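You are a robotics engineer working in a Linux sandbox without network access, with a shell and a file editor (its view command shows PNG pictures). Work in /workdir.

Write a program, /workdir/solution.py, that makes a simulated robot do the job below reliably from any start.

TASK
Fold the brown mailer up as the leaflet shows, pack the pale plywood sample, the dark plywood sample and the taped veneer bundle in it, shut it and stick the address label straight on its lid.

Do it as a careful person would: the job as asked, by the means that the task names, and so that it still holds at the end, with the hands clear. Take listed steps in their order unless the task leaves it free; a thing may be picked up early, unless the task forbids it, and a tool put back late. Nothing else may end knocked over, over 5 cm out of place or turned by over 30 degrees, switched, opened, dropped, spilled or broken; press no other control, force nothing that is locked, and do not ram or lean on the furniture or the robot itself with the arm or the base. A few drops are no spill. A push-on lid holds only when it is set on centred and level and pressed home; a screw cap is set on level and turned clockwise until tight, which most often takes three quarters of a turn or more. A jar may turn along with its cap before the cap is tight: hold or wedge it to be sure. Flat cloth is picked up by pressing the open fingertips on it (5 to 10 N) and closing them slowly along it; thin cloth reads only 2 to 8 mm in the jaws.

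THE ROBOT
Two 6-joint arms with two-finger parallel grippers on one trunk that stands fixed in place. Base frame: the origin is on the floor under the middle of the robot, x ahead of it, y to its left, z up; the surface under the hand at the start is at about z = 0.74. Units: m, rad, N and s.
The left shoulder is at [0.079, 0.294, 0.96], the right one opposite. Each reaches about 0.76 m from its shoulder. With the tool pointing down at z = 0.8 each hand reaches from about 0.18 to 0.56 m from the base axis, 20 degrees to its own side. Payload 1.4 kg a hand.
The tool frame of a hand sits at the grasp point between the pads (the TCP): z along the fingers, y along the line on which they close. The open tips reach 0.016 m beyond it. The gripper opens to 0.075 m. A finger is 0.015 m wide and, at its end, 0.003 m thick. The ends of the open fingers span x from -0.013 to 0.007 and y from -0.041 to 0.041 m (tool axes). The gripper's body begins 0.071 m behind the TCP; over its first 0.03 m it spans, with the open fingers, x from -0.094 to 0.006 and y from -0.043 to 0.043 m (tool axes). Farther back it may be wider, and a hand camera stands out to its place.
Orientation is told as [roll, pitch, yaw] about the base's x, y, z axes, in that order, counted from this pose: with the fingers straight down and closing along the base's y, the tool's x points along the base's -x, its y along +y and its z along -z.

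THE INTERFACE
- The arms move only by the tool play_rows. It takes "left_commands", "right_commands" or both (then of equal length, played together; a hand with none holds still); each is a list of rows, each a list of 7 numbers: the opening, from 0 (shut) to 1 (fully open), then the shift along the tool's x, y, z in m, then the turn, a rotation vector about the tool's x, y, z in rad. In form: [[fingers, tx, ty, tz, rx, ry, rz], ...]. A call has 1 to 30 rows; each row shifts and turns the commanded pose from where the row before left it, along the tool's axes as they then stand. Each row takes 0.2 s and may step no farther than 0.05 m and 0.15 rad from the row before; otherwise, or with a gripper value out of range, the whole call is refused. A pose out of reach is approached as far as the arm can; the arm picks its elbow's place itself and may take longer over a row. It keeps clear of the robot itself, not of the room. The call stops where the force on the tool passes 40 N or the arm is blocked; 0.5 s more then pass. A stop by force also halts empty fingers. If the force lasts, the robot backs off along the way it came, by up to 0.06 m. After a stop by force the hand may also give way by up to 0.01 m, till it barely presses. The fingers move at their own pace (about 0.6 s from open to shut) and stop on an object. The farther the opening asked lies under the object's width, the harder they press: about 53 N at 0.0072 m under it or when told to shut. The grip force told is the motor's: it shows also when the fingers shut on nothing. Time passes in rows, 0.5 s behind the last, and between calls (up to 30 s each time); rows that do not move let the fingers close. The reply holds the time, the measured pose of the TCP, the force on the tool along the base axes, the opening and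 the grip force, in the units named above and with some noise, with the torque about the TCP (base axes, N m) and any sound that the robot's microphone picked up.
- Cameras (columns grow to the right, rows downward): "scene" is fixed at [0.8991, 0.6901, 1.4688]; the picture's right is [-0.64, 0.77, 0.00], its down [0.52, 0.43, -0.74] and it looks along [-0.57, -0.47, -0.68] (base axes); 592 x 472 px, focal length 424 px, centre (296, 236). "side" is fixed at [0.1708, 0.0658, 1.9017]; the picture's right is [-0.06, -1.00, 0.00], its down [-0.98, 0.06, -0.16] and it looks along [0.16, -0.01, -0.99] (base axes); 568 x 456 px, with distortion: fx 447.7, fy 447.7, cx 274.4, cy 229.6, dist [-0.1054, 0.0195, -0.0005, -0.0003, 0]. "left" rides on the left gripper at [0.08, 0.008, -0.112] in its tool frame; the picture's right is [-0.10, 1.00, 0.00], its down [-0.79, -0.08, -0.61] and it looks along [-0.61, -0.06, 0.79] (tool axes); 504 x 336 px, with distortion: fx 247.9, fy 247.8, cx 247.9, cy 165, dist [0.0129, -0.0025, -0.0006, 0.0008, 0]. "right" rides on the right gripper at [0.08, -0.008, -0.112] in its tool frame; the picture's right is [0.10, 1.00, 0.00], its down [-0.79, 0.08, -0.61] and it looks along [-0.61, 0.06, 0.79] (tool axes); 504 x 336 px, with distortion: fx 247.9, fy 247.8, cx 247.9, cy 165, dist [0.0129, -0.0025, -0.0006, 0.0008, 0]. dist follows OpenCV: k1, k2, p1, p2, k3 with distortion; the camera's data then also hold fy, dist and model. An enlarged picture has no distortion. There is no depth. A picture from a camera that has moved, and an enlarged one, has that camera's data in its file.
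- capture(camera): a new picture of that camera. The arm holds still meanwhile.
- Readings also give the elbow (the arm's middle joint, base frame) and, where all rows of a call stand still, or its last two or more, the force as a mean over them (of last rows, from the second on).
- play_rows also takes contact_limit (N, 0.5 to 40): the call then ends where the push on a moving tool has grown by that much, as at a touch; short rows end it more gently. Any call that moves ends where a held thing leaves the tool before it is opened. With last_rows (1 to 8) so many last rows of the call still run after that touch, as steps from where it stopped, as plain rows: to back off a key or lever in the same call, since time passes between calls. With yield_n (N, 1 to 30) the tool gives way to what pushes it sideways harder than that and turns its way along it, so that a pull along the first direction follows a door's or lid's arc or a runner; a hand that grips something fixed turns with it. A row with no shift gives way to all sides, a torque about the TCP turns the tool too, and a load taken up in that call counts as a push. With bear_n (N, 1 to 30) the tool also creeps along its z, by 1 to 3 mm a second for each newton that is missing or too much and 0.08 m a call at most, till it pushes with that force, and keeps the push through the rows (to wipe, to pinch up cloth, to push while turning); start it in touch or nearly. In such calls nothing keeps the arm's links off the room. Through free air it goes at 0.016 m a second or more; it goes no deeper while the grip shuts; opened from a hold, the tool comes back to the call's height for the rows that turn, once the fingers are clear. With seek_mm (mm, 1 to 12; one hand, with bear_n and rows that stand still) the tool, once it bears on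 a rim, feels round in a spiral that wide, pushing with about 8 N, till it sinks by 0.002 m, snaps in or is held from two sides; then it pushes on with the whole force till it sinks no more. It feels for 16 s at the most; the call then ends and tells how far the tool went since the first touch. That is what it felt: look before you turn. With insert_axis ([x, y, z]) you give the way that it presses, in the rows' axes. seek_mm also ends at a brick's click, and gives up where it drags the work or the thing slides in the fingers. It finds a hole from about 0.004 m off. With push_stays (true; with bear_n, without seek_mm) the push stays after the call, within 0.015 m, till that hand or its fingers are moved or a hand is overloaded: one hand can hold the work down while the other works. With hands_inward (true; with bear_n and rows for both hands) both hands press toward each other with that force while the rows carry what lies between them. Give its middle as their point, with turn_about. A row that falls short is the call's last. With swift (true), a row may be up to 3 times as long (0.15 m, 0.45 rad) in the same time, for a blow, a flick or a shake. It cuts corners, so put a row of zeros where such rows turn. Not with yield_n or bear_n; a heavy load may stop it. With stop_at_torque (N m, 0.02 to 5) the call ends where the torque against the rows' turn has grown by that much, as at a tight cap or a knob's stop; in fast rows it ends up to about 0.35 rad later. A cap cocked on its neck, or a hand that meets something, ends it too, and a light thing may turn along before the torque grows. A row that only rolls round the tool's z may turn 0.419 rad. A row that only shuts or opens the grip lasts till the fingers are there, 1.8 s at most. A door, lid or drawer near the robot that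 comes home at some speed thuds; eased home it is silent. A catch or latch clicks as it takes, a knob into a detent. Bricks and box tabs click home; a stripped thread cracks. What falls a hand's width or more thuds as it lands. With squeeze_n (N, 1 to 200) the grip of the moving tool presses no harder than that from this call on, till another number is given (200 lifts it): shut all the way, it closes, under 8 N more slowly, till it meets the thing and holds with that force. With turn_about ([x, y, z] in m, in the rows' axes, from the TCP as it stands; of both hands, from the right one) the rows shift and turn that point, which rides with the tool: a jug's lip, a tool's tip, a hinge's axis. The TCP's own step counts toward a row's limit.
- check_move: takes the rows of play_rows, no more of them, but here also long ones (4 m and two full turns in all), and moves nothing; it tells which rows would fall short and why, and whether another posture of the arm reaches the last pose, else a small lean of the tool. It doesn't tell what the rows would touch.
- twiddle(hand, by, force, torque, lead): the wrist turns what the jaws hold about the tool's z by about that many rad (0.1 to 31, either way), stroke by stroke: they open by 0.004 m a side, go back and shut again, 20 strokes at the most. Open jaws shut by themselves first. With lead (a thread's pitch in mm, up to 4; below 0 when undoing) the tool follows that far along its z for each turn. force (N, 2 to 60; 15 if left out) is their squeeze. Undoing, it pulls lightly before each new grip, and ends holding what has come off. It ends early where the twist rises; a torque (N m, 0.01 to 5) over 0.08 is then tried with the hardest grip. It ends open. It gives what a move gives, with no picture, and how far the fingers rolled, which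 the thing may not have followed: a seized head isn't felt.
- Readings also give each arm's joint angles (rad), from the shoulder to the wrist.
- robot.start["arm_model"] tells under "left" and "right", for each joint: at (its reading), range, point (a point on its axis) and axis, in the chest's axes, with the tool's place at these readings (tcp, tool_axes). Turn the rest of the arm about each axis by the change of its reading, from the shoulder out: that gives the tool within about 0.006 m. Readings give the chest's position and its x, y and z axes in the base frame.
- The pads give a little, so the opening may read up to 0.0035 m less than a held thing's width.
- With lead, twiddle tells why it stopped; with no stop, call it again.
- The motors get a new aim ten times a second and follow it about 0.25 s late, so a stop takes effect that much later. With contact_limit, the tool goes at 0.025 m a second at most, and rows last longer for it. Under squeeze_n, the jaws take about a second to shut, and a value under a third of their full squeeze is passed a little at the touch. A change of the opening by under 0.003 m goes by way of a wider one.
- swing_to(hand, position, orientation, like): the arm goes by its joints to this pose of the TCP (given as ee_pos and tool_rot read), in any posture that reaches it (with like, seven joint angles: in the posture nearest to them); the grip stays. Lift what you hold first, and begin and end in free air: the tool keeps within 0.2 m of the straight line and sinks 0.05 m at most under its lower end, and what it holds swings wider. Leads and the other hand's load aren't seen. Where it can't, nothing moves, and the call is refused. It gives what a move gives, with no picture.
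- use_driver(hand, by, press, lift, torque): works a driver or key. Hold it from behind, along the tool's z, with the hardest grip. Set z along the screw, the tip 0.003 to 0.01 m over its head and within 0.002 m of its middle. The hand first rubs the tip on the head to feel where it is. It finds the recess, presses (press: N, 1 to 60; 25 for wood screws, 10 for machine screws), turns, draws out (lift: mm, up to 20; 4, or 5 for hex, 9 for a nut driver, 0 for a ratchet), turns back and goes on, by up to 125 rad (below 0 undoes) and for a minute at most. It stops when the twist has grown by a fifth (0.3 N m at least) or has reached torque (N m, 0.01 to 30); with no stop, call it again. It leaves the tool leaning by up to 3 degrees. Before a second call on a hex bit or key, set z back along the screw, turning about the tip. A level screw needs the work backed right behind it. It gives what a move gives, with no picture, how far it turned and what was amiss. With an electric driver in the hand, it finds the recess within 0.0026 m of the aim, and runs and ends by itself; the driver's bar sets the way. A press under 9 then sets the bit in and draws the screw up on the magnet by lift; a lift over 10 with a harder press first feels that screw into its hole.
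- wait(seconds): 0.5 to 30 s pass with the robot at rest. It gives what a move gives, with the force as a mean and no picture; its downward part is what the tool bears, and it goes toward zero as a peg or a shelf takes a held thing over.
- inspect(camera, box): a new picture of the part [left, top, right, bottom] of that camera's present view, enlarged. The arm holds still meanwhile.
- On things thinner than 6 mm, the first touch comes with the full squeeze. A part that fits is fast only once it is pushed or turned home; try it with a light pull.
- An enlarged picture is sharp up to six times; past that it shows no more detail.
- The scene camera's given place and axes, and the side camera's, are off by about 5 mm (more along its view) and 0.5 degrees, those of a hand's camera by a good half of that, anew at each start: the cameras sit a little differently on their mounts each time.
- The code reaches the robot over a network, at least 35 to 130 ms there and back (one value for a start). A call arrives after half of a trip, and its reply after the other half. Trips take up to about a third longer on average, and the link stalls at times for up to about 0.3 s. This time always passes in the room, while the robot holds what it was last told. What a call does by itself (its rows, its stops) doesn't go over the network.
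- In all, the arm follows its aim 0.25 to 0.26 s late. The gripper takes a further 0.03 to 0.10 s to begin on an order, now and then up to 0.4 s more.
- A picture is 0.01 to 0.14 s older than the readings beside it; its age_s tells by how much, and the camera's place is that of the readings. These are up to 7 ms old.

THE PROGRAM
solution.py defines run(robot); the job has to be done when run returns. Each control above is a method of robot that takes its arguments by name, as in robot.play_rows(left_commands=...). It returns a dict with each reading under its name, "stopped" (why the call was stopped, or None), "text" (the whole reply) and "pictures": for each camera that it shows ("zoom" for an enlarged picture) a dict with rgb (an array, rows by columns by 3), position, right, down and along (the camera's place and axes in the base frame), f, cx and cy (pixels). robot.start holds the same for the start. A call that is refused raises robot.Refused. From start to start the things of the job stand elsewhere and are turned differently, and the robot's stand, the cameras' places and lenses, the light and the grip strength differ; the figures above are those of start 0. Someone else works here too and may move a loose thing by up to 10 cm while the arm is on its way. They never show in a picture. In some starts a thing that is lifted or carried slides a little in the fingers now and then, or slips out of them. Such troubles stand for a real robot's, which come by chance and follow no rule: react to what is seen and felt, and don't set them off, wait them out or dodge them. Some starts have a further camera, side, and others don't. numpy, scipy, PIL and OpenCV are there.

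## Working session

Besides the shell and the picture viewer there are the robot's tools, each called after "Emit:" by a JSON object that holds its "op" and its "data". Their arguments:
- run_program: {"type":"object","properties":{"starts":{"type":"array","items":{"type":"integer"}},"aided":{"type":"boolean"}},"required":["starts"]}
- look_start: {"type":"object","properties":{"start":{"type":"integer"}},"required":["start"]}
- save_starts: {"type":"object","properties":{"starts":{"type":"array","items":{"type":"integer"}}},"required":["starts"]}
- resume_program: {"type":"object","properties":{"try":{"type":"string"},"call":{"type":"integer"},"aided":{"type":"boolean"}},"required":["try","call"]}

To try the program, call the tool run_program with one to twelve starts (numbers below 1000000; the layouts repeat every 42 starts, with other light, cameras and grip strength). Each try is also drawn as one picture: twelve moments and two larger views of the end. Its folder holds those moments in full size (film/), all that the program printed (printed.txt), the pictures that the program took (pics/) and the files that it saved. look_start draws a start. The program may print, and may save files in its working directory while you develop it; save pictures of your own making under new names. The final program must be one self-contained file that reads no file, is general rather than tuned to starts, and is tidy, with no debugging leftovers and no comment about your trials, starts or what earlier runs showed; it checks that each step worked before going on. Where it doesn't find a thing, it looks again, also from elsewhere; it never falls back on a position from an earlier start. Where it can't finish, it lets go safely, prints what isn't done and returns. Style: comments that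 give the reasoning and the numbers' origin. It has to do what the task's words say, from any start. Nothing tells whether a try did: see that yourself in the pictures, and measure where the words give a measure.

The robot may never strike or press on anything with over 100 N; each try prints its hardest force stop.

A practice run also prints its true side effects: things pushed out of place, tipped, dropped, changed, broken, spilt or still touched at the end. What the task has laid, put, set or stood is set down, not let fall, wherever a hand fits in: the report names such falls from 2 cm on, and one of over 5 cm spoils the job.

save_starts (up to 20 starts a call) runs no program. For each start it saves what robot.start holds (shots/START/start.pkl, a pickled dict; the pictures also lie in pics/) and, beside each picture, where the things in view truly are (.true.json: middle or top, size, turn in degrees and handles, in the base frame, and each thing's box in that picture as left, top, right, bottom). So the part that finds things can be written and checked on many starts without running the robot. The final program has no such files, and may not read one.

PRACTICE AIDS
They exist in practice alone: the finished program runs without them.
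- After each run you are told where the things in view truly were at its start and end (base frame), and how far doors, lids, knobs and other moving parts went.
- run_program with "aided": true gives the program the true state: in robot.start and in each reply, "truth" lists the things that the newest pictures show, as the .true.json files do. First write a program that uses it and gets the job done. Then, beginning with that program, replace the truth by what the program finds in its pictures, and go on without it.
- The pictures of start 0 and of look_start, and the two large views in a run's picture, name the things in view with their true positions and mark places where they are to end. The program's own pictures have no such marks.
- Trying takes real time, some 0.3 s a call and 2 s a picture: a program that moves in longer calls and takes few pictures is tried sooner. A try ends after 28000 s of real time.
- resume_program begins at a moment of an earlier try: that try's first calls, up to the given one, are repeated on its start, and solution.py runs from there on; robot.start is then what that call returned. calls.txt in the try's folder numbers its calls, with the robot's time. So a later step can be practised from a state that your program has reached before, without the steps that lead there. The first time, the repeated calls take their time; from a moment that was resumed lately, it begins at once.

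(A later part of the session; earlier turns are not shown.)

```bash
cd /workdir; cat src/lib.py src/geo.py
```

```text
import numpy as np, cv2, time, copy, pickle, os, re
from scipy.spatial.transform import Rotation as Rot
from functools import lru_cache
from scipy.sparse import coo_matrix
from scipy.sparse.csgraph import dijkstra
np.set_printoptions(precision=1,suppress=True,linewidth=200)
A=np.array; rad=np.radians; deg=np.degrees; norm=np.linalg.norm
START=int((os.path.basename(os.getcwd())+'start0').split('start')[1]); VAR=START//42
LOG=open('log.txt','w'); REC=open('rec.pkl','wb')
def log(*a): print(*a,file=LOG,flush=True)
def unit(v): v=A(v,float); return v/norm(v)
def expm(v): return cv2.Rodrigues(A(v,float))[0]
def logm(R): return Rot.from_matrix(R).as_rotvec()
def rot(ax,d): return expm(unit(ax)*rad(d))
def frame(z,x):
    z=unit(z); x=unit(A(x,float)-z*(z@A(x,float))); return np.stack([x,np.cross(z,x),z],1)
def dirv(tilt,az): return A([np.sin(rad(tilt))*np.cos(rad(az)),np.sin(rad(tilt))*np.sin(rad(az)),-np.cos(rad(tilt))])
def aim(tilt,az,roll=0):
    """tool pointing toward az, tilt from straight down; roll 0 has the camera underneath/behind, +90 on the left of the pointing way"""
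    return frame(dirv(tilt,az),dirv(tilt-90,az))@rot(Z,roll)
X,Y,Z=np.eye(3)
TIP=A([2.,0,15]); KJ=A([80,80,80,10,10,10.]); DEAD=rad([.24,.68,.42,.3,.4,.4]); TABLE=740.; GIVE=A([.001,.001,.0008,.006,.006,.006])
LIM=A([[-2.583,3.019],[-1.536,2.059],[.035,3.054],[-1.536,1.536],[.035,3.107],[-2.059,2.059]])
LEFT,RIGHT=-1,1; NAME={LEFT:'left',RIGHT:'right'}
L1,L2,L3,KINK,WRIST=264.,252.3,73.5,.2405,A([44.,0,167.])
class Short(Exception): pass
class Blocked(Short): pass
class Stopped(Blocked): pass
def fk(h,q):
    """place and axes of the tool, and a point on each joint's axis and that axis, for joint angles q[...,6]"""
    q1,q2,q3,q4,q5,q6=np.moveaxis(q[...,None],-2,0); sin,cos=np.sin,np.cos
    er=X*cos(h*q1)+Y*sin(h*q1); et=Y*cos(h*q1)-X*sin(h*q1); d=lambda a:er*sin(a)+Z*cos(a); ph=q2+q3+q4
    p0=A([60,-300*h,960.])+0*er; p1=p0+20*er; p2=p1+L1*d(q2); p3=p2+L2*d(q2+q3-KINK); w=p3+L3*d(ph)
    x=d(ph+np.pi/2); y=et*sin(q5)-h*d(ph)*cos(q5); z=h*et*cos(q5)+d(ph)*sin(q5)
    R=np.stack([x*cos(q6)+h*y*sin(q6),y*cos(q6)-h*x*sin(q6),z],-1)
    return w+R@WRIST,R,np.stack([p0,p1,p2,p3,w,w],-2),np.stack([h*Z+0*er,et,et,et,h*x,h*z],-2)
def ik(h,p,R):
    """joint angles for poses p[...,3], R[...,3,3] and the least distance to a joint's end (below 0: out of reach)"""
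    w=p-R@WRIST-[60,-300*h,960]; az=np.arctan2(w[...,1],w[...,0]); er=np.stack([np.cos(az),np.sin(az),0*az],-1); et=np.cross(Z,er)
    dot=lambda a,b:(a*b).sum(-1); x,z=R[...,0],R[...,2]
    be=np.arcsin(np.clip(dot(z,et),-1,1)); ph=np.arctan2(dot(z,er),z[...,2])%(2*np.pi)
    n=-er*np.cos(ph)[...,None]+Z*np.sin(ph)[...,None]; ro=np.arctan2(dot(x,np.cross(n,z)),-dot(x,n))
    r=dot(w,er)-20-L3*np.sin(ph); u=w[...,2]-L3*np.cos(ph); c=(r*r+u*u-L1*L1-L2*L2)/(2*L1*L2); e=np.arccos(np.clip(c,-1,1))
    q2=np.arctan2(r,u)-np.arctan2(L2*np.sin(e),L1+L2*np.cos(e)); q=np.stack([h*az,q2,e+KINK,ph-q2-e-KINK,np.pi/2-h*be,h*ro],-1)
    return q,np.minimum(np.minimum(q-LIM[:,0],LIM[:,1]-q).min(-1),2*(.97-c))
class G:
    """goal of a hand: tool point pt at p with axes R (box frame), opening g in mm, pressing with F"""
    def __init__(s,p,R,g=0,F=(0,0,0),pt=TIP): s.p=A(p,float); s.R=R; s.g=g; s.F=A(F,float); s.pt=A(pt,float)
    def but(s,**k):
        d=dict(p=s.p,R=s.R,g=s.g,F=s.F,pt=s.pt); d.update(k); return G(**d)
    def by(s,*d,**k): return s.but(p=s.p+A(d),**k)
    def side(s,h):
        if h==RIGHT: return s
        m=A([-1,1,1]); t=A([1,-1,1]); return G(s.p*m,m[:,None]*s.R*t,s.g,s.F*m,s.pt*t)
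def mount(h): return frame([-.609,h*.0597,.791],[h*.0975,.9952,0]),A([80,-8.*h,-111.6])
def weight(O,W,hand):
    """torque of the arm's own weight about each joint, N m"""
    c=A([O[0],(O[1]+O[2])/2,(O[2]+O[3])/2,O[4],O[4],hand]); m=A([0,1.2,1,.5,0,.9])*.00981
    M=np.cumsum(m[::-1])[::-1]; lever=np.cumsum((c*m[:,None])[::-1],0)[::-1]-O*M[:,None]
    return lever[:,0]*W[:,1]-lever[:,1]*W[:,0]
# spread of the hidden errors: joint zeros, joint give per N m, joint play, link lengths, base tilt, base shift, camera turn, camera shift
SPREAD=np.r_[rad([2,1.5,1.5,2.5,1.5,4]),0,.001,.001,.005,.005,0,rad([.06]*6),[2]*5,rad([.5,.5]),12,12,4,rad([.25]*3),3,3,3]
USUAL=np.r_[[0]*6,0,.0009,.0005,.005,.005,0,rad([-.13,-.04,-.01,0,-.07,-.04]),[0]*16]
def true_pose(h,q,play,cal):
    p,R,O,W=fk(h,q); p,R,O,W=fk(h,q+cal[:6]+cal[6:12]*weight(O,W,p+R@[-44,0,-90.])+cal[12:18]*play/DEAD)
    d=O[1:5]-O[:4]; p=p+cal[18:22]@(d/norm(d,axis=1)[:,None])+cal[22]*W[1]; Q=expm([cal[23],cal[24],0])
    return O[0]+Q@(p-O[0])+cal[25:28],Q@R
def true_camera(h,q,play,cal):
    p,R=true_pose(h,q,play,cal); Rm,pm=mount(h); return R@expm(cal[28:31])@Rm,p+R@(pm+cal[31:34])
class Arm:
    def __init__(s,h,start): s.h=h; s.cal=USUAL.copy(); s.doubt=np.eye(len(USUAL)); s.read(start); s.g=s.opening; s.rest(); s.astray=False
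    def pose(s,q): return true_pose(s.h,q,s.play,s.cal)
    def solve(s,p,R,q):
        """joint readings that truly put the tool at p, R; q is a posture near by"""
        for _ in range(2):
            pt,Rt=s.pose(q); pn,Rn,_,_=fk(s.h,q); q,m=ik(s.h,p+pn-pt,R@Rt.T@Rn)
        return q,m
    def read(s,l):
        n=NAME[s.h]; s.qm=np.delete(A(l[n+'_joint angles']),2); s.opening=l[n+'_opening']*1000; s.force=A(l[n+'_force']); s.grip=l[n+'_grasp_force']
    def rest(s): s.q=s.qm.copy(); s.qc=s.qm.copy(); s.F=np.zeros(3); s.play=np.zeros(6); s.bend=np.zeros(6); s.trim=np.zeros(6); s.pt=TIP
    def state(s): return {k:getattr(s,k) for k in('q','qc','F','play','bend','trim','pt','g','cal')}
class Rig:
    def __init__(s,robot):
        s.r=robot; s.last=robot.start; s.arm={h:Arm(h,robot.start) for h in NAME}; s.th={}; s.ang={k:0 for k in UNKNOWNS[3:]}; s.held={}; s.nz=0; s.clicks=0
        s.cams=dict(robot.start['pictures']); s.blocks={}; s.things={}; s.packed={}; s.latched=set(); s.shun={}; s.fixed={c:np.zeros(6) for c in('scene','side') if c in s.cams}
        s.real=dict(s.ang); s.known=dict(s.ang); s.label=None; s.laid=False; s.askew=None; s.pushes=0
        s.truth()
    def truth(s):
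        for t in s.last.get('truth',[]):
            s.th[t['name']]=t
            if t['name']=='brown mailer': s.real['tilt']=float(t['tilt']*(t['tilt']>2))
            if 'now' in t: s.real[''.join(w[0] for w in t['name'].split()[2:])]=t['now']
    def box(s):
        m=s.th['brown mailer']; s.set(m['centre'][0]*1000,m['centre'][1]*1000,(m['yaw']+270)%360-270)
    def set(s,x,y,yaw): s.c=A([x,y,TABLE]); s.yaw=yaw; s.M=rot(Z,yaw)
    def into(s,g,pose):
        """a goal given in the frame of a thing at this pose, in the mailer's frame"""
        M=s.M.T@rot(Z,pose[2]); return g.but(p=s.M.T@([*pose[:2],TABLE]-s.c)+M@g.p,R=M@g.R,F=M@g.F)
    def world(s,x,y,yaw): return (*(s.c+s.M@[x,y,0])[:2],s.yaw+yaw)
    def at(s,h,pt=TIP):
        p,R=s.arm[h].pose(s.arm[h].qm-s.arm[h].bend); return s.M.T@(p+R@pt-s.c)
    def axes(s,h): return s.M.T@s.arm[h].pose(s.arm[h].qm-s.arm[h].bend)[1]
    def goal(s,h,pt=TIP):
        a=s.arm[h]; p,R=a.pose(a.q); return G(s.M.T@(p+R@pt-s.c),s.M.T@R,a.g,s.M.T@a.F,pt)
    def need(s,h):
        """the further force that would bring the tool point to its goal"""
        a=s.arm[h]; p,R,O,W=fk(h,a.q); J=np.cross(W,p+R@a.pt-O); C=J.T@(J/KJ[:,None])/1000+1.5*np.eye(3)
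        return s.M.T@np.linalg.solve(C,s.M@(s.goal(h,a.pt).p-s.at(h,a.pt)))
    def go(s,T,v=40,tag='',hold=0,w=0.12,rows=1,tries=1,**k):
        T={h:(g if isinstance(g,list) else [g]) for h,g in T.items()}
        seq={h:[] for h in T}; cur={h:s.arm[h].state() for h in T}
        for i in range(max(map(len,T.values()))):
            n=rows; leg={}
            for h,gs in T.items():
                g=gs[min(i,len(gs)-1)]; c=cur[h]; p,R=s.arm[h].pose(c['q']); p=p+R@g.pt
                dp=s.c+s.M@g.p-p; dr=logm(R.T@s.M@g.R); dF=s.M@g.F-c['F']; leg[h]=(g,p,R,dp,dr,dF,c['F'],c['g'],c['pt'])
                n=max(n,int(np.ceil(max(norm(dp)/v,norm(dr)/w,norm(dF)/5)-1e-3)))
            for h,(g,p,R,dp,dr,dF,F0,g0,pt0) in leg.items():
                for j in range(1,n+1):
                    u=j/n; c=cur[h]; Q=R@expm(dr*u); P=p+dp*u; q,m=s.arm[h].solve(P-Q@g.pt,Q,c['q'])
                    if m<-.03: raise Short(f'{tag} {h} ik {deg(m):.0f} leg {i} {deg(q).round()}')
                    pn,Rn,O,W=fk(h,q); F=F0+dF*u; play=np.clip(c['play']+2*(q-c['q']),-DEAD,DEAD)
                    J=np.cross(W,pn+Rn@(pt0+(g.pt-pt0)*u)-O); tau=J@F/1000; tau*=min(1,92/(norm(tau*(1/KJ+GIVE)@J)+1e-6))
                    qc=np.clip(q+play+c['trim']+tau*(1/KJ+GIVE),LIM[:,0]+.01,LIM[:,1]-.01)
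                    cur[h]=dict(q=q,bend=tau*GIVE,trim=c['trim'],qc=qc,F=F,play=play,pt=g.pt,g=g0+(g.g-g0)*u); seq[h].append(cur[h])
        for h in seq: seq[h]+=[seq[h][-1]]*hold
        others={h:s.goal(h,a.pt) for h,a in s.arm.items() if h not in T and a.F.any()}
        try: s.play(seq,tag,**k)
        except Stopped:
            tries+=.75*(tries>0 and 'left the tool' in s.last['text'])
            if tries<1: raise
            if others: s.go(others,tries=.9)
            left={h:g[int(np.argmin([norm(e.p-s.at(h,e.pt)) for e in g])):] for h,g in T.items()}; s.go(left,v=v*.7,tag=tag,hold=hold,w=w,tries=tries-1,**k)
    def exact(s,h,g,within=1.2,**k):
        """goes to a goal in free air and takes out what the joints' friction leaves"""
        s.go({h:g},**k); a=s.arm[h]
        for _ in range(4):
            if max(norm(s.at(h,pt)-s.goal(h,pt).p) for pt in(TIP+Y*a.g/2,TIP-Y*a.g/2))<within: break
            e=np.clip(a.q-a.qm,-.02,.02); s.play({h:[dict(a.state(),trim=a.trim+e,qc=a.qc+e)]},'')
    def grip(s,h,g,hold=1,**k):
        a=s.arm[h]; s.go({h:s.goal(h,a.pt).but(g=g)},hold=hold,**k)
    def joints(s,Q,g=None,tag=''):
        seq={}
        for h,way in Q.items():
            a=s.arm[h]; q0,play=a.q,a.play; seq[h]=[]
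            for q in np.atleast_2d(way):
                play=np.clip(play+2*(q-q0),-DEAD,DEAD); n=int(np.ceil(np.abs(q-q0).max()/.1))
                seq[h]+=[dict(q=v,qc=v+play,F=np.zeros(3),play=play,bend=np.zeros(6),trim=np.zeros(6),pt=TIP,g=a.g if g is None else g) for v in np.linspace(q0,q,n+1)[1:]]; q0=q
        n=max(map(len,seq.values()))
        if n: s.play({h:v+v[-1:]*(n-len(v)) for h,v in seq.items() if v},tag)
    def anchor(s,h):
        """rows are relative; after one that fell short, a swing to the present pose makes the commanded pose known again"""
        a=s.arm[h]; p,R,_,_=fk(h,a.qc); before=a.qm-a.qc
        try: s.last={**s.last,**s.r.swing_to(hand=NAME[h],position=list(p/1000),orientation=list(Rot.from_matrix(R@np.diag([-1,1,-1])).as_euler('xyz')),like=list(np.insert(a.qc,2,0)))}
        except s.r.Refused as e: a.read(s.last); a.rest(); a.astray=True; return log('anchor refused',e)
        a.read(s.last); a.astray=False; log('anchor',s.last['t'],deg(before),deg(a.qm-a.qc),s.last['stopped'] or '')
    def balls(s,h): a=s.arm[h]; return balls(h,a.q+a.cal[:6],a.g)+a.cal[25:28].astype(np.float32)
    def play(s,seq,tag,**k):
        T=seq; h=list(T)[0]
        steps=[]; first=prev={h:s.arm[h].state() for h in T}
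        for i in range(len(seq[h])):
            ends={h:(fk(h,prev[h]['qc']),fk(h,seq[h][i]['qc'])) for h in T}
            n=int(np.ceil(max(max(norm(b[0]-a[0])/48,norm(logm(a[1].T@b[1]))/.145,1e-3) for a,b in ends.values())))
            for j in range(1,n+1): steps.append({h:dict(seq[h][i],qc=prev[h]['qc']+(seq[h][i]['qc']-prev[h]['qc'])*j/n) for h in T})
            prev={h:seq[h][i] for h in T}
        for i in range(0,len(steps),30):
            kw={NAME[h]+'_commands':[] for h in T}
            for st in steps[i:i+30]:
                for h,c in st.items():
                    a=s.arm[h]; p,R,_,_=fk(h,a.qc); p1,R1,_,_=fk(h,c['qc']); a.__dict__.update(c)
                    kw[NAME[h]+'_commands'].append([float(np.clip(c['g']/75,0,1)),*(R.T@(p1-p)/1000),*logm(R.T@R1)])
            s.last=s.r.play_rows(**kw,**k); s.truth()
            for a in s.arm.values(): a.read(s.last)
            extra=[l for l in s.last['text'].split('\n') if len(l)>100 or not l.startswith(('t:','left_','right_','chest','left joints','right joints','stops so far'))]
            if extra: log('   !!',' | '.join(extra)[:400])
            reset=any('commanded pose is now' in l for l in extra)
            text=s.last['text']; s.clicks+='click' in text
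            if reset:
                for h in s.arm: s.arm[h].rest(); s.anchor(h)
                s.last['text']=text
            pickle.dump((tag,{**{h:a.state() for h,a in s.arm.items()},'th':s.th,'ang':s.real,'box':(*s.c[:2],s.yaw)},{a:b for a,b in s.last.items() if a!='pictures'}),REC); REC.flush()
            if reset: s.show(tag,T); log('   q',deg(s.arm[h].qm).round()); raise Stopped('stopped')
            short=re.findall(r'(left|right) hand out of reach.*?row (\d+).*?short by ([\d.]+) m',s.last['text'])
            if short:
                k=i+min(int(row) for _,row,_ in short)-1
                for h in T:
                    a=s.arm[h]; a.__dict__.update(steps[k]); before=steps[k-1][h] if k else first[h]; lack=max([float(m)*1000 for n,_,m in short if n==NAME[h]],default=0)
                    a.qc=a.qc+(before['qc']-a.qc)*min(1,lack/(norm(fk(h,a.qc)[0]-fk(h,before['qc'])[0])+1e-6)); a.astray=a.astray or lack>0
                s.show(tag,T)
                if all(norm(s.arm[h].F)>3 for h in T): return
                for h in T:
                    if s.arm[h].astray: s.arm[h].rest(); s.anchor(h)
                raise Blocked('short')
        if tag: s.show(tag,T)
    def show(s,tag='',T=(LEFT,RIGHT)):
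        o=f"{tag} {s.last['t']}"; f=lambda v:' '.join(f'{x:.0f}' for x in v)
        for h in T:
            a=s.arm[h]; t=s.at(h,a.pt)
            o+=f" {NAME[h][0].upper()}[{f(t)}] d[{f(t-s.goal(h,a.pt).p)}] F[{f(s.M.T@a.force)}]"+(f" o{a.opening:.0f}" if a.opening>.5 else '')
        if 'brown mailer' in s.th:
            m=s.th['brown mailer']; t=f" box[{f(s.M.T@(A(m['centre'])*1000-s.c))}]{m['yaw']-s.yaw:.0f}/{m['tilt']}".replace('-0','0')
            if t!=getattr(s,'bt',''): o+=t
            s.bt=t
        old=getattr(s,'shown',{}); log(o.replace('-0','0'),' '.join(f'{k}={v:.0f}' for k,v in sorted(s.real.items()) if abs(v-old.get(k,0))>1.9))
        s.shown={k:(v if abs(v-old.get(k,0))>1.9 else old.get(k,0)) for k,v in s.real.items()}
# ---- blank model (mm, box frame; origin on the table under the middle of the base) ----
def _mirror(half): return half+[(-x,y) for x,y in half[::-1]]
def _arc(cx,cy,r,a,b,n=4): return [(cx+r*np.cos(t),cy+r*np.sin(t)) for t in rad(np.linspace(a,b,n))]
PANELS={
 'base':(None,None,None,_mirror([(103.3,-61.5),(103.3,61.5)])),
 'fw':('base',(0,-61.5),(0,-1),_mirror([(0,-114.6),(7.8,-117.8),(11,-125.6),(101.2,-125.6),(101.2,-61.5)])[:-1]),
 'bw':('base',(0,61.5),(0,1),_mirror([(101.2,61.5),(101.2,124.3)])),
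 'l':('bw',(0,124.3),(0,1),_mirror([(93.4,124.3),(93.4,244.2)])),
 'tf':('l',(0,244.2),(0,1),_mirror([(88.2,244.2)]+_arc(65.2,280.2,23,0,90))),
}
for _n,_s in (('r',1),('l',-1)):
    _m=lambda P,t=1:[(_s*x,t*y) for x,y in P]
    _ear=[(100,66),(154.6,66),(158.6,70),(158.6,107.6),(133.4,121.2),(100,123.6)]
    PANELS[_n+'fe']=('fw',(_s*100,0),(_s,0),_m(_ear,-1))
    PANELS[_n+'be']=('bw',(_s*100,0),(_s,0),_m(_ear))
    PANELS[_n+'ow']=('base',(_s*103.3,0),(_s,0),_m([(103.3,-63.2),(166.3,-63.2),(166.3,63.2),(103.3,63.2)]))
    PANELS[_n+'wt']=(_n+'ow',(_s*166.3,0),(_s,0),_m([(166.3,-59),(173.1,-59),(173.1,59),(166.3,59)]))
    PANELS[_n+'iw']=(_n+'wt',(_s*173.1,0),(_s,0),_m([(173.1,-58.8),(235.8,-56.2),(235.8,56.2),(173.1,58.8)]))
    PANELS[_n+'lw']=('l',(_s*92,0),(_s,0),_m([(92,238.8),(147,220),(147,178.8),(132.6,155.6),(120.6,140.8),(110.6,133.6),(100.6,129.6),(92,128.4)]))
def fold(ang):
    """rotation and shift that take each flat panel's points to where they are at these crease angles"""
    return _fold(tuple(ang.items()))
@lru_cache(4096)
def _fold(angles):
    T={}; ang=dict(angles)
    for n,(par,at,out,_) in PANELS.items():
        if par is None: R=rot(-X,ang.get('tilt',0)); h=A([0,61.5,1.5]); T[n]=R,h-R@h; continue
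        h=A([at[0],at[1],1.5]); R=rot([out[1],-out[0],0],ang.get(n,0)); Rp,tp=T[par]
        T[n]=(Rp@R,Rp@(h-R@h)+tp)
    return T
def on(ang,n,x,y,z=1.5): R,t=fold(ang)[n]; return R@A([x,y,z])+t
```

```bash
cd /workdir; diff src/end_v6.py src/end.py | cut -c1-260 | head -40; cat tools/csim.py; cat /tmp/c4.py; cat /tmp/cl.py
```

```text
47c47
< WEDGE=47
---
> WEDGE=42
64,66c64,66
<     th,phi=b.ang['l'],rest; lean=lambda l:max(0,l-27,th-8); add(th,phi,45,lean(0),40,20); add(th,phi,45,lean(0),8,20)
<     for l,f,r,wider in((3,65,45,16),(6,85,45,12),(10,102,44,6),(16,112,43,0),(30,114,42,0),(42,114,41,0),(52,114,40,0),(60,114,40,0),(67,114,40,0),(72,112,40,0)):
<         if f>phi: l=max(l,th+l/3); add(l,f,r,lean(l),0,wider)
---
>     th,phi=b.ang['l'],rest; lean=lambda l:max(0,l-25,th-8); add(th,phi,34,lean(0),40,24); add(th,phi,34,lean(0),8,24)
>     for l,f,r,wider in((8,65,47.5,15),(12,85,50,12),(12,112,43,9),(22,116,42,0),(35,117,42,0),(46,117,42,0),(57,117,42,0),(67,117,42,0),(72,112,42,0)):
>         if f>phi: l=max(l,th+l*(.7 if wider else .5))+.35*(50-rest)*(wider>0); add(l,f,r,lean(l),0,wider)
82,83c82,83
<         for k in range(3):
<             b.go({h:e.but(F=e.F+dF)},v=7,w=.07,tag=f'close{i}'); new=dF+.6*b.need(h); new+=inward*(np.clip(new@inward,0,1)-new@inward); change=norm(new-dF); dF=new*min(1,5/(norm(new)+1e-6))
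---
>         for k in range(1 if s.ang['l']<70 else 3):
>             b.go({h:e.but(F=e.F+dF)},v=7,w=.07,tag=f'close{i}'); new=dF+(.3 if s.ang['l']<70 else .6)*b.need(h); new+=inward*(np.clip(new@inward,0,1)-new@inward); change=norm(new-dF); dF=new*min(1,5/(norm(new)+1e-6))
100c100
<         put=ways[k][-1]; total=c[k]+pins+crowd(apart(B,rate(b,RIGHT,put.p[None],put.R[None],0,b.ang,touch)[1][0]))
---
>         put=ways[k][-1]; total=c[k]+pins+crowd(np.min([apart(B,e) for e in rate(b,RIGHT,put.p-[[0,0,0],[0,40,-4]],A([put.R]*2),0,b.ang,touch)[1]],0)-10)
109c109
<             ways.append([b.into(e,b.things['label']) for e in(g.by(*-35*R[:,2]),g,g.by(*.4*peel,g=0),g.by(*peel+35*Z,g=0))]); like.append(((slope-25)/18)**2+(az/28)**2)
---
>             ways.append([b.into(e,b.things['label']) for e in(g.by(*-35*(R if slope<60 else g.R)[:,2]),g,g.by(*.4*peel,g=0),g.by(*peel+35*Z,g=0))]); like.append(((slope-25)/18)**2+(az/28)**2)
# planar quasi-static model of shutting the lid; complex numbers are (y,z)
import numpy as np
rad=np.radians; deg=np.degrees; E=lambda a:np.exp(1j*rad(a)); dot=lambda a,b:a.real*b.real+a.imag*b.imag
def mom(k,th,rest): return k*rad(np.clip(np.minimum(th-rest,.36*th+10),0,None))
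def sample(N,seed=0,tf=(45,54),l0=(-1,3),sy=4,sz=2.5,mu=(.5,.65)):
    r=np.random.default_rng(seed); u=lambda a,b:r.uniform(a,b,N); t=u(*tf); l=u(*l0)
    return dict(tf=t,l=l,stf=t+r.normal(-1.5,1.5,N),sl=l+r.normal(-1,1,N),err=r.normal(0,sy,N)+1j*r.normal(0,sz,N),terr=r.normal(0,2,N),mu=u(*mu),band=u(2,5),ky=u(.13,.3),kz=u(.5,1.4),ff=u(.85,1.15),W=u(1.6,2.4),kt=430*u(.85,1.15),kl=450*u(.85,1.15),oerr=u(-1,1.5))
def tile(P,n): return {k:np.tile(v,n) for k,v in P.items()}
def H(l,th=0): return (61.5+62.8*np.cos(rad(84.5)))+64j
def geo(l,tf): f=H(l)+120*E(84.5+l); return f,E(84.5+l),E(84.5+l+tf)
def stage(l,tf,r,t,wider,rest,W,th=0,gain=1,depth=None):
    f,el,et=geo(l,tf); nl=el*1j; nt=et*1j; u=E(t); B=f+r*et-1.5*nt; o=dot(f-1.5*nl-B,nl)/dot(u,nl)
    if wider is not None: F=nt*.68*mom(430,tf,rest)/r; o=np.minimum(75,o+wider)
    else:
        F=.72*mom(450,l,th)/95*nl; inw=-el; F=F+inw*np.minimum(5,(.38*(2-F.imag)-F.real)/np.maximum(inw.real+.38*inw.imag,.1))*gain; B=B+et*(o-W)*dot(u,nl)/dot(et,nl); o=W+0*o
    return dict(p=B+o*u,t=t+0*o,o=o,F=F,inward=-el*(tf>110)+0*o,l=l+0*o,tf=tf+0*o)
def old(P):
    th=P['sl']; rest=np.minimum(P['stf'],55); lean=lambda l:np.maximum(0,np.maximum(l-27,th-8)); s=stage(th,rest,45,lean(0),20,rest,47); s['p']=s['p']+8j*E(s['t']); s['F']*=0; S=[s]
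    for l,f,r,w in((3,65,45,16),(6,85,45,12),(10,102,44,6),(16,112,43,None),(30,114,42,None),(42,114,41,None),(52,114,40,None),(60,114,40,None),(67,114,40,None),(72,112,40,None)):
        l=np.maximum(l,th+l/3); S.append(stage(l,f,r,lean(l),w,rest,47))
    return S
def sim(P,S,iters=2,fb=.6,cap=5,ramp=170,settle=70):
    N=len(P['tf']); z=np.zeros(N); dt=.28; K=5.
    yb=z.copy(); l=P['l'].copy(); tf=P['tf'].copy(); hand=S[0]['p'].copy(); o=S[0]['o'].copy(); vb,vl,vt=z.copy(),z.copy(),z.copy(); vh=z+0j
    bl,bt=P['band']*.7,P['band']; l0=l.copy(); t0=tf-bt; fl=z.copy(); ft=bt.copy(); fbx=z.copy(); fh=z+0j; fr=np.zeros((5,N)); prev=dict(S[0]); dF=z+0j; out=[]; edge_y=np.full(N,np.nan); mu=P['mu']
    def seg(p,a,d,L):
        s=np.clip(dot(p-a,d),0,L); c=a+s*d; w=p-c; n=np.abs(w)+1e-9; return c,w/n,np.maximum(3-n,0),s
    for s in S[1:]:
        for k in range(iters):
            F1=s['F']+dF; n=ramp if k==0 else 30
            for i in range(n+settle):
                w=min(1,(i+1)/n); t=prev['t']+(s['t']-prev['t'])*w; goal=prev['p']+(s['p']-prev['p'])*w; F=(prev['F']+(F1-prev['F'])*w)*P['ff']; oc=prev['o']+(s['o']-prev['o'])*w
                u=E(t+P['terr']); up=u*1j; Hh=H(0)+yb; el=E(84.5+l); et=el*E(tf); f=Hh+120*el; e=f+57.5*et
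                a=hand+P['err']+1.5*u+1.5*up; b_=a-(o+3+P['oerr'])*u; Ql=z.copy(); Qt=z.copy(); Fb=z+0j; Fh=z+0j; sq=z.copy(); do=np.clip(oc-o,-.1,.1)
                for j,(p,q,d,L,tuck,ball) in enumerate(((b_,f,et,57.5,1,1),(a,Hh,el,120,0,1),(e,b_,up,70,1,0),(f,a,up,70,0,0),(b_,Hh,el,120,0,1))):
                    c,nn,pen,_=seg(p,q,d,L)
                    if not pen.any(): fr[j]=0; continue
                    if ball: nn=-nn
                    else: c=p
                    vc=vb+1j*((c-Hh)*vl/120+tuck*(c-f)*vt/50); vrel=vc-vh+(j in(0,2,4))*do/dt*u; Nn=np.maximum(K*pen-.8*dot(vrel,nn)*(pen>0),0); tt=nn*1j
                    fr[j]=np.clip(fr[j]-K*.6*dot(vrel,tt)*dt,-mu*Nn,mu*Nn); G=Nn*nn+fr[j]*tt; Ql+=dot(G,1j*(c-Hh)); Qt+=tuck*dot(G,1j*(c-f)); Fb+=G; Fh-=G
                    if j in(0,2): sq+=dot(G,u)
                o=o+np.where(sq>s.get('squeeze',50),.02,do)
                l0=np.maximum(l0,l-(.36*l+10-bl+2*(bl-2))); t0=np.maximum(t0,tf-(.36*tf+10-bt+2*(bt-2)))
                fl=np.clip(fl+8*deg(vl/120)*dt,-bl,bl); ft=np.clip(ft+8*deg(vt/50)*dt,-bt,bt); lim=.42*np.maximum(P['W']-Fb.imag,.1); fbx=np.clip(fbx-2*vb*dt,-lim,lim); fh=fh-1*vh*dt; fh*=np.minimum(1,.3/(np.abs(fh)+1e-9))
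                Ql-=P['kl']*rad(l-l0+fl); Qt-=P['kt']*rad(tf-t0+ft)+8000*rad(np.maximum(tf-115,0)); d=goal-hand; u=E(t); spring=P['ky']*dot(d,u)*u+P['kz']*dot(d,u*1j)*u*1j
                vb=vb+dt*(Fb.real+fbx-.6*vb)/1.5; vl=vl+dt*(Ql/120-.35*vl)/1.5; vt=vt+dt*(Qt/50-.5*vt)/1.5; vh=vh+dt*(Fh+F+spring+fh-1.0*vh)/1.5
                yb=yb+dt*vb; l=l+deg(dt*vl/120); tf=tf+deg(dt*vt/50); hand=hand+dt*vh
                if i%8==0: edge_y=np.where(np.isnan(edge_y)&(e.imag<67),e.real-yb,edge_y)
            prev=dict(s,F=F1); lag=s['p']-hand; need=dot(lag,u)*u/(1/P['ky']+1.5)+dot(lag,u*1j)*u*1j/(1/P['kz']+1.5)
            new=dF+s.get('fb',fb)*need; inw=s['inward']; new=new+inw*(np.clip(dot(new,inw),0,1)-dot(new,inw)); dF=new*np.minimum(1,cap/(np.abs(new)+1e-6))
        out.append(dict(l=l,tf=tf,yb=yb,r=dot(b_-f,et),lag=-lag,a=dot(f-a,el),F=-Fh))
    return out,edge_y
def report(P,S,out,edge,sel=slice(None)):
    q=lambda v:'%4.0f %4.0f %4.0f'%tuple(np.percentile(v[sel],[5,50,95]))
    for s,o in zip(S[1:],out): print(f"{np.median(s['l'][sel]):3.0f}/{np.median(s['tf'][sel]):3.0f} o{np.median(s['o'][sel]):.0f} | l {q(o['l'])} | tf {q(o['tf'])} | r {q(o['r'])} | a {q(o['a'])} | yb {q(o['yb'])} | d {np.median(o['lag'].real[sel]):.0f},{np.median(o['lag'].imag[sel]):.0f} F {np.median(o['F'].real[sel]):.1f},{np.median(o['F'].imag[sel]):.1f}")
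    print('ok',np.mean(edge[sel]>-55).round(3),'edge',np.nanpercentile(edge[sel],[5,50,95]).round())
if 0:
    import time; t=time.time(); P=sample(200); S=old(P); out,edge=sim(P,S); report(P,S,out,edge); print(time.time()-t)
def real(N,seed=0,**k):
    P=sample(N,seed,mu=(.33,.6),**k); P['kt']=P['kt']*(.34+.4*(P['mu']-.35)); P['err']=P['err']-1-3j; P['ff']*=1.05; P['kz']*=.8; return P
import sys,pickle; sys.path.insert(0,'/workdir/tools')
from csim import *
np.set_printoptions(precision=1,suppress=True,linewidth=200)
D=dict(r0=(45,4),l1=(3,4),r1=(45,4),w1=(16,3),l2=(6,4),r2=(45,4),w2=(12,3),l3=(10,4),f3=(102,5),r3=(44,4),w3=(6,3),l4=(16,5),f4=(112,5),l5=(30,4),f5=(114,4),W=(47,4),g=(1,.3),kap=(0,.3),inw=(1,.3),fb=(.6,.2),t0=(27,6),f6=(114,3))
def design(P,x):
    th=P['sl']; rest=np.minimum(P['stf'],55); lean=lambda l:np.maximum(0,np.maximum(l-x['t0'],th-8))+P['more']; S=[]
    for back in(30,8): s=stage(th,rest,x['r0'],lean(0),20,rest,47); s['p']=s['p']+back*1j*E(s['t']); s['F']*=0; s['fb']=0; S.append(s)
    for l,f,r,w in((x['l1'],65,x['r1'],x['w1']),(x['l2'],85,x['r2'],x['w2']),(x['l3'],x['f3'],x['r3'],x['w3']),(x['l4'],x['f4'],43,None),(x['l5'],x['f5'],42,None),(42,x['f6'],41,None),(56,x['f6'],40,None),(67,x['f6'],40,None),(72,112,40,None)):
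        if w is not None: l=l+x['kap']*(50-rest)
        l=np.maximum(l,th+l/3); s=stage(l,f,r,lean(l),w,rest,x['W'],gain=x['inw']); s['fb']=np.maximum(x['fb'],0)
        if w is not None: s['F']=s['F']*x['g']
        S.append(s)
    return S
def cases(n,seed,k=1):
    P=real(n,seed,tf=(44,54),sy=6*k,sz=3.5*k); g=np.random.default_rng(seed+1); P['err']-=1; P['mu']*=g.uniform(.8,1,n); P['kl']*=g.uniform(.75,1.05,n); P['more']=np.random.default_rng(seed).choice([0,0,8],n); return P
def loss(out,edge):
    r=np.array([o['r'] for o in out[1:]]); yb=np.abs(out[-1]['yb']); e=np.nan_to_num(edge,nan=-99)
    return (e<-55)*1.+.3*np.clip((-46-e)/9,0,1)+.3*np.clip((r.max(0)-49)/8,0,1)+.2*np.clip((30-r.min(0))/15,0,1)+.2*np.clip(yb/20,0,1)
if __name__=='__main__':
    names=list(D); m=np.array([D[k][0] for k in names],float); s=np.array([D[k][1] for k in names],float); m0,s0=m.copy(),s.copy(); m=np.array([dict({k:v[0] for k,v in D.items()},r0=37,l1=8,r1=47,w1=17,l2=10,r2=48,w2=12,l3=13,f3=106,r3=45,w3=8,l4=20,f4=114,l5=32,f5=116,W=42,inw=.8,fb=.3,t0=25,f6=115)[k] for k in names],float); s*=.7; rng=np.random.default_rng(int(sys.argv[1])); n,M=150,40
    for it in range(16):
        X=m+s*rng.normal(size=(M,len(m))); X[0]=m; X[1]=m0; P=tile(cases(n,it+100*int(sys.argv[1])),M); x={k:np.repeat(X[:,i],n) for i,k in enumerate(names)}
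        out,edge=sim(P,design(P,x),ramp=130,settle=50); c=loss(out,edge).reshape(M,n).mean(1); k=np.argsort(c+.001*(((X-m0)/s0)**2).mean(1))[:12]; m=.3*m+.7*X[k].mean(0); s=.75*s+.25*X[k].std(0)
        print(it,'%.3f old %.3f best %.3f'%(c[0],c[1],c[k[0]]),flush=True)
    print({k:round(float(v),2) for k,v in zip(names,m)}); print((s/s0).round(1))
    P=cases(800,999)
    for v in(m0,m): S=design(P,dict(zip(names,v))); out,edge=sim(P,S); report(P,S,out,edge) if v is m else print('old',np.mean(edge>-55))
import glob,re
for d in sorted(glob.glob('runs/069_*')+glob.glob('runs/070_*')):
    L=open(d+'/log.txt').read().split('\n'); st={}; o=''; step=''; last=None; first=True
    for l in L:
        if l.startswith('STEP'): step=l.split()[1]+l.split()[3]
        if l.startswith('ANG'):
            if step=='foldtuck': o+=f" seen l{(re.findall(r' l=(-?\d+)',l) or [0])[0]} tf{re.findall(r' tf=(-?\d+)',l)[0]} true l{st.get('l',0)} tf{st['tf']} |"
            if step=='shutlid' and first: o+=f" {last}"; first=False; o+=' END'+str(re.findall(r' (l|tf)=(-?\d+)',l))
            continue
        for k,v in re.findall(r' (\w+)=(-?\d+)',l): st[k]=int(v)
        if step=='foldtuck' and l.startswith('plan twist'): o+=' '+l.split()[4][0]+re.findall(r"'tf': (\d+)",l)[0]
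        if step=='foldtuck' and l.startswith('top'): o+=f" top l{st.get('l',0)} tf{st['tf']}"
        m=re.match(r'close(\d+) .*d\[(.*?)\].* o(\d+)',l)
        if m and first:
            i=int(m[1]); 
            if last and i!=li and li<5: o+=' '+last
            li=i; last=f"{st.get('l',0)}/{st['tf']}({','.join(m[2].split()[1:])})"
    if o: print(d[-3:],o)
```

```bash
cd /workdir; for d in runs/069_* runs/070_* runs/071_*; do grep -q "^STEP shut" $d/log.txt || continue; echo "== $d $(awk '/^STEP shut/{exit} /^ANG/{l=$0} END{print l}' $d/log.txt | grep -oE ' (l|tf)=[-0-9]+' | tr -d '\n')"; awk '/^STEP shut/{c++} c==1' $d/log.txt | grep -E "^(plan close|close[0-4] |pressed|ANG)" | head -8 | sed -E 's/ F\[[^]]*\]//; s/ box\[[^ ]* [^ ]* [^ ]*//; s/ [0-9]+\.[0-9] R\[[^]]*\]//; s/plan close [0-9.]+ //; s/\[[0-9, ]*,[0-9, ]*\]//' | grep -v pressed | sed -E 's/ANG.*( l=[0-9]+).*/END\1/; s/close//' | cut -c1-60 | paste -sd'|' ; done
```

```text
== runs/069_start254  tf=48
right [  0.   71.6 176.1] [-0.6  0.  -0.8] |0 d[3 -4 -6] o60 l=10 tf=61|0 d[2 -4 -5] o60 |1 d[1 -3 -4] o60 l=15 tf=79|2 d[3 6 3] o54 tf=98|2 d[2 5 3] o54 |2 d[2 4 3] o54 |3 d[2 -6 -9] o45 l=21 tf=115
== runs/069_start267  tf=50
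right [  0.   71.4 176.1] [-0.6  0.  -0.8] |0 d[3 -3 -4] o60 l=8 tf=63|1 d[3 -5 -5] o61 l=14 tf=82|1 d[3 -4 -5] o61 |1 d[3 -4 -5] o61 |2 d[4 9 0] o54 tf=107|2 d[4 8 0] o54 |2 d[4 6 -1] o55 
== runs/069_start269  tf=51
right [  0.   70.7 175.9] [-0.6  0.  -0.8] |0 d[1 -4 -3] o60 l=8 tf=63|1 d[1 -3 -3] o60 l=13 tf=83|2 d[2 7 1] o55 tf=106|2 d[2 6 0] o55 |2 d[2 5 -1] o55 |3 d[2 -5 -3] o44 l=21 tf=115|3 d[2 -5 -3] o48 
== runs/069_start271  tf=46
left [  0.   66.1 180.8] [ 0.3  0.1 -1. ] |0 1319.4 L[-1 86 213] d[-3 -6 -3] o59 l=10 tf=63|0 1320.1 L[-1 86 213] d[-2 -6 -2] o59 |0 1320.9 L[-2 87 213] d[-2 -5 -2] o59 |1 1322.0 L[-1 77 194] d[-1 -3 -4] o59 l=12 tf=86|1 1322.8 L[-1 77 193] d[-1 -3 -5] o59 |1 1323.6 L[-1 78 195] d[-1 -2 -4] o59 |2 1324.7 L[-2 75 184] d[-2 9 3] o53 l=10 tf=107
== runs/069_start272  tf=47
left [  0.   68.4 174.8] [ 0.5  0.  -0.9] |0 1437.6 L[-3 91 203] d[-3 -3 -4] o60 l=10 tf=61|1 1438.8 L[-3 79 188] d[-3 -3 -4] o60 l=14 tf=81|2 1440.0 L[-3 75 176] d[-3 6 1] o54 tf=104|2 1440.7 L[-4 73 174] d[-4 5 0] o54 |2 1441.5 L[-3 73 174] d[-3 4 0] o54 |3 1443.5 L[-1 45 155] d[-1 -8 -7] o44 l=24 tf=112|3 1444.8 L[-2 46 155] d[-2 -7 -7] o46 
== runs/069_start273  tf=52
left [  0.   69.1 182.6] [ 0.5  0.1 -0.9] |0 1044.7 L[-2 95 213] d[-2 -2 -3] o60 l=7 tf=64|1 1046.4 L[-2 81 194] d[-2 -3 -6] o61 l=12 tf=87|1 1047.2 L[-2 81 195] d[-2 -3 -5] o61 |1 1047.9 L[-2 81 196] d[-2 -3 -4] o61 |2 1049.7 L[-3 78 185] d[-3 9 3] o53 tf=106|2 1050.4 L[-3 76 185] d[-3 7 2] o53 |2 1051.2 L[-3 75 184] d[-3 6 1] o53 
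== runs/069_start274  tf=52
left [  0.   69.5 175.1] [ 0.5  0.  -0.9] |0 1034.2 L[-2 97 206] d[-2 1 -2] o59 l=7 tf=62|1 1035.9 L[-1 80 187] d[-1 -4 -4] o60 l=14 tf=83|1 1036.7 L[-2 81 189] d[-2 -3 -2] o60 |2 1037.9 L[-2 76 176] d[-2 7 1] o54 tf=106|2 1038.6 L[-2 75 175] d[-2 5 0] o54 |2 1039.4 L[-2 73 174] d[-2 4 -1] o54 |3 1040.5 L[-1 52 160] d[-1 -1 -2] o47 l=16 tf=115
== runs/069_start275  tf=50
right [  0.   69.7 175.6] [-0.6  0.  -0.8] |0 d[2 -4 -5] o60 l=8 tf=65|1 d[2 -5 -7] o61 l=14 tf=84|1 d[3 -5 -7] o61 |1 d[3 -4 -6] o61 |2 d[3 10 1] o55 l=10 tf=105|2 d[3 9 1] o55 |2 d[3 7 0] o55 
== runs/069_start276  tf=47
right [  0.   68.4 182.4] [-0.5  0.1 -0.9] |0 d[3 -3 -5] o59 l=9 tf=64|1 d[3 -3 -6] o60 l=13 tf=86|1 d[3 -4 -6] o60 |1 d[3 -3 -6] o60 |2 d[5 10 4] o53 l=11 tf=102|2 d[4 8 3] o53 |2 d[3 6 1] o53 tf=104
== runs/069_start279  tf=52
right [  0.   66.7 174.3] [-0.5  0.  -0.9] |0 d[3 -4 -2] o59 l=8 tf=65|0 d[3 -3 -3] o59 |1 d[3 -4 -5] o60 l=12 tf=87|1 d[3 -4 -5] o60 |1 d[3 -4 -5] o60 |2 d[4 9 -1] o54 tf=110|2 d[2 8 1] o54 
== runs/070_start282  tf=50
left [  0.   67.8 181.2] [ 0.3  0.1 -1. ] |0 1161.0 L[-2 89 212] d[-2 -6 -2] o59 l=7 tf=69|0 1161.8 L[-1 90 213] d[-1 -5 -3] o59 |0 1162.6 L[-1 91 213] d[-1 -4 -2] o59 |1 1163.9 L[-2 80 194] d[-2 -3 -5] o59 l=10 tf=90|1 1164.7 L[-2 79 194] d[-2 -3 -4] o59 |2 1166.5 L[-3 77 182] d[-3 9 1] o52 tf=110|2 1167.4 L[-3 77 183] d[-3 9 1] o52 
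== runs/070_start283  tf=49
right [  0.   68.9 174.9] [-0.5  0.  -0.9] |0 d[3 -5 -3] o60 l=6 tf=67|0 d[3 -5 -3] o60 |0 d[3 -4 -2] o60 |1 d[3 -1 -4] o60 l=9 tf=89|1 d[3 -2 -5] o60 |1 d[3 -2 -4] o60 |2 d[3 10 0] o54 tf=110
== runs/070_start284  tf=50
right [  0.   70.1 175.7] [-0.6  0.  -0.8] |0 d[3 -4 -3] o60 l=9 tf=63|1 d[3 -4 -5] o61 l=13 tf=84|1 d[4 -3 -6] o61 |1 d[3 -3 -6] o61 |2 d[3 9 2] o55 tf=105|2 d[3 6 1] o55 |2 d[3 7 1] o55 
== runs/070_start286  l=2 tf=45
right [  0.   71.7 183.9] [-0.6  0.1 -0.8] |0 d[3 -3 -5] o61 l=10 tf=57|1 d[4 -1 -3] o61 l=21 tf=62|2 d[4 5 9] o55 tf=75|2 d[4 2 7] o55 l=24|2 d[3 0 7] o55 tf=78|3 d[-2 -21 -12] o47 l=50 tf=62|3 d[-1 -13 -10] o47 tf=60
== runs/070_start287  tf=47
right [ 35.   69.2 182.7] [-0.5  0.1 -0.9] |0 d[2 -2 -3] o60 l=11 tf=57|1 d[2 -4 -3] o60 l=15 tf=79|2 d[3 6 3] o54 tf=104|2 d[3 5 2] o53 |2 d[3 4 1] o53 |3 d[2 -16 -14] o48 l=27 tf=110|3 d[3 -13 -13] o47 
== runs/070_start288  tf=45
right [ 35.   71.5 176.1] [-0.6  0.  -0.8] |0 d[2 -4 -7] o60 l=11 tf=57|0 d[2 -5 -7] o60 |0 d[0 -2 -4] o60 |1 d[2 2 0] o60 l=16 tf=66|2 d[3 9 11] o54 tf=85|2 d[3 6 8] o54 tf=88|2 d[2 3 7] o54 l=19
== runs/070_start289  tf=49
left [  0.   68.2 182.4] [ 0.5  0.1 -0.9] |0 1120.9 L[-3 92 210] d[-3 -3 -5] o60 l=9 tf=65|1 1122.1 L[-3 79 194] d[-3 -4 -6] o60 l=14 tf=84|1 1122.8 L[-3 78 193] d[-3 -5 -7] o60 |1 1123.6 L[-3 79 194] d[-3 -4 -6] o60 |2 1125.3 L[-4 76 185] d[-4 8 2] o54 l=12 tf=103|2 1126.1 L[-3 75 185] d[-3 6 3] o54 |2 1126.9 L[-3 75 184] d[-3 6 2] o54 
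== runs/071_start270  tf=47
left [  0.   66.5 172.8] [ 0.5  0.1 -0.9] |0 1118.1 L[-3 79 210] d[-3 0 -3] o60 l=15 tf=60|1 1119.6 L[-3 62 190] d[-3 -5 -4] o65 l=24 tf=78|2 1120.9 L[-3 65 172] d[-5 0 -1] o55 l=21 tf=115|3 1122.1 L[-3 37 157] d[-1 -7 -3] o40 l=27|4 1123.9 L[-4 19 145] d[-4 -3 -5] o42 l=40|END l=95
== runs/071_start291  tf=48
right [  0.   69.5 166.5] [-0.6  0.  -0.8] |0 d[2 -2 -4] o61 l=12 tf=66|1 d[1 -3 -4] o67 l=19 tf=83|2 d[6 6 -8] o56 l=6 tf=109|3 d[2 14 2] o55 l=8|4 d[2 18 9] o55 l=18|END l=31
== runs/071_start292  tf=50
left [  0.   69.2 166.3] [ 0.5  0.  -0.9] |0 1305.5 L[-4 83 202] d[-4 2 -3] o60 l=13 tf=62|1 1307.4 L[-4 69 182] d[-4 -1 -4] o66 l=22 tf=78|2 1308.7 L[-4 68 162] d[-6 1 -5] o55 l=17 tf=115|3 1309.9 L[-3 43 154] d[-1 -3 -1] o40 l=25|4 1311.3 L[-3 25 144] d[-3 1 -2] o42 l=37|END l=99
== runs/071_start293  tf=48
right [  0.   69.7 166.5] [-0.6  0.  -0.8] |0 d[1 -1 -2] o61 l=13 tf=64|1 d[2 -3 -6] o66 l=21 tf=82|2 d[6 3 -10] o56 l=6 tf=108|3 d[3 14 1] o54 tf=111|4 d[4 18 7] o55 l=18|END l=26
== runs/071_start322  tf=49
right [  0.   68.5 166.4] [-0.6  0.  -0.8] |0 d[3 0 -4] o66 l=14 tf=65|1 d[4 -3 -7] o66 l=21 tf=82|2 d[8 2 -14] o56 l=8 tf=109|3 d[4 14 -3] o54 tf=113|4 d[5 18 4] o54 l=17|END l=24
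== runs/071_start327  tf=51
right [  0.   70.3 167.1] [-0.6  0.  -0.8] |0 d[2 -1 -2] o62 l=10 tf=65|1 d[3 -1 -4] o67 l=17 tf=84|2 d[5 5 -5] o56 l=4 tf=110|3 d[2 15 6] o55 l=7|4 d[2 18 13] o54 l=16|END l=30
== runs/071_start328  tf=45
right [  0.   66.4 173. ] [-0.6  0.1 -0.8] |0 d[1 -2 -3] o61 l=13 tf=66|1 d[2 -3 -7] o67 l=21 tf=86|2 d[3 6 -2] o56 l=14 tf=115|3 d[0 1 0] o42 l=23|4 d[2 1 -3] o40 l=40|END l=99
```

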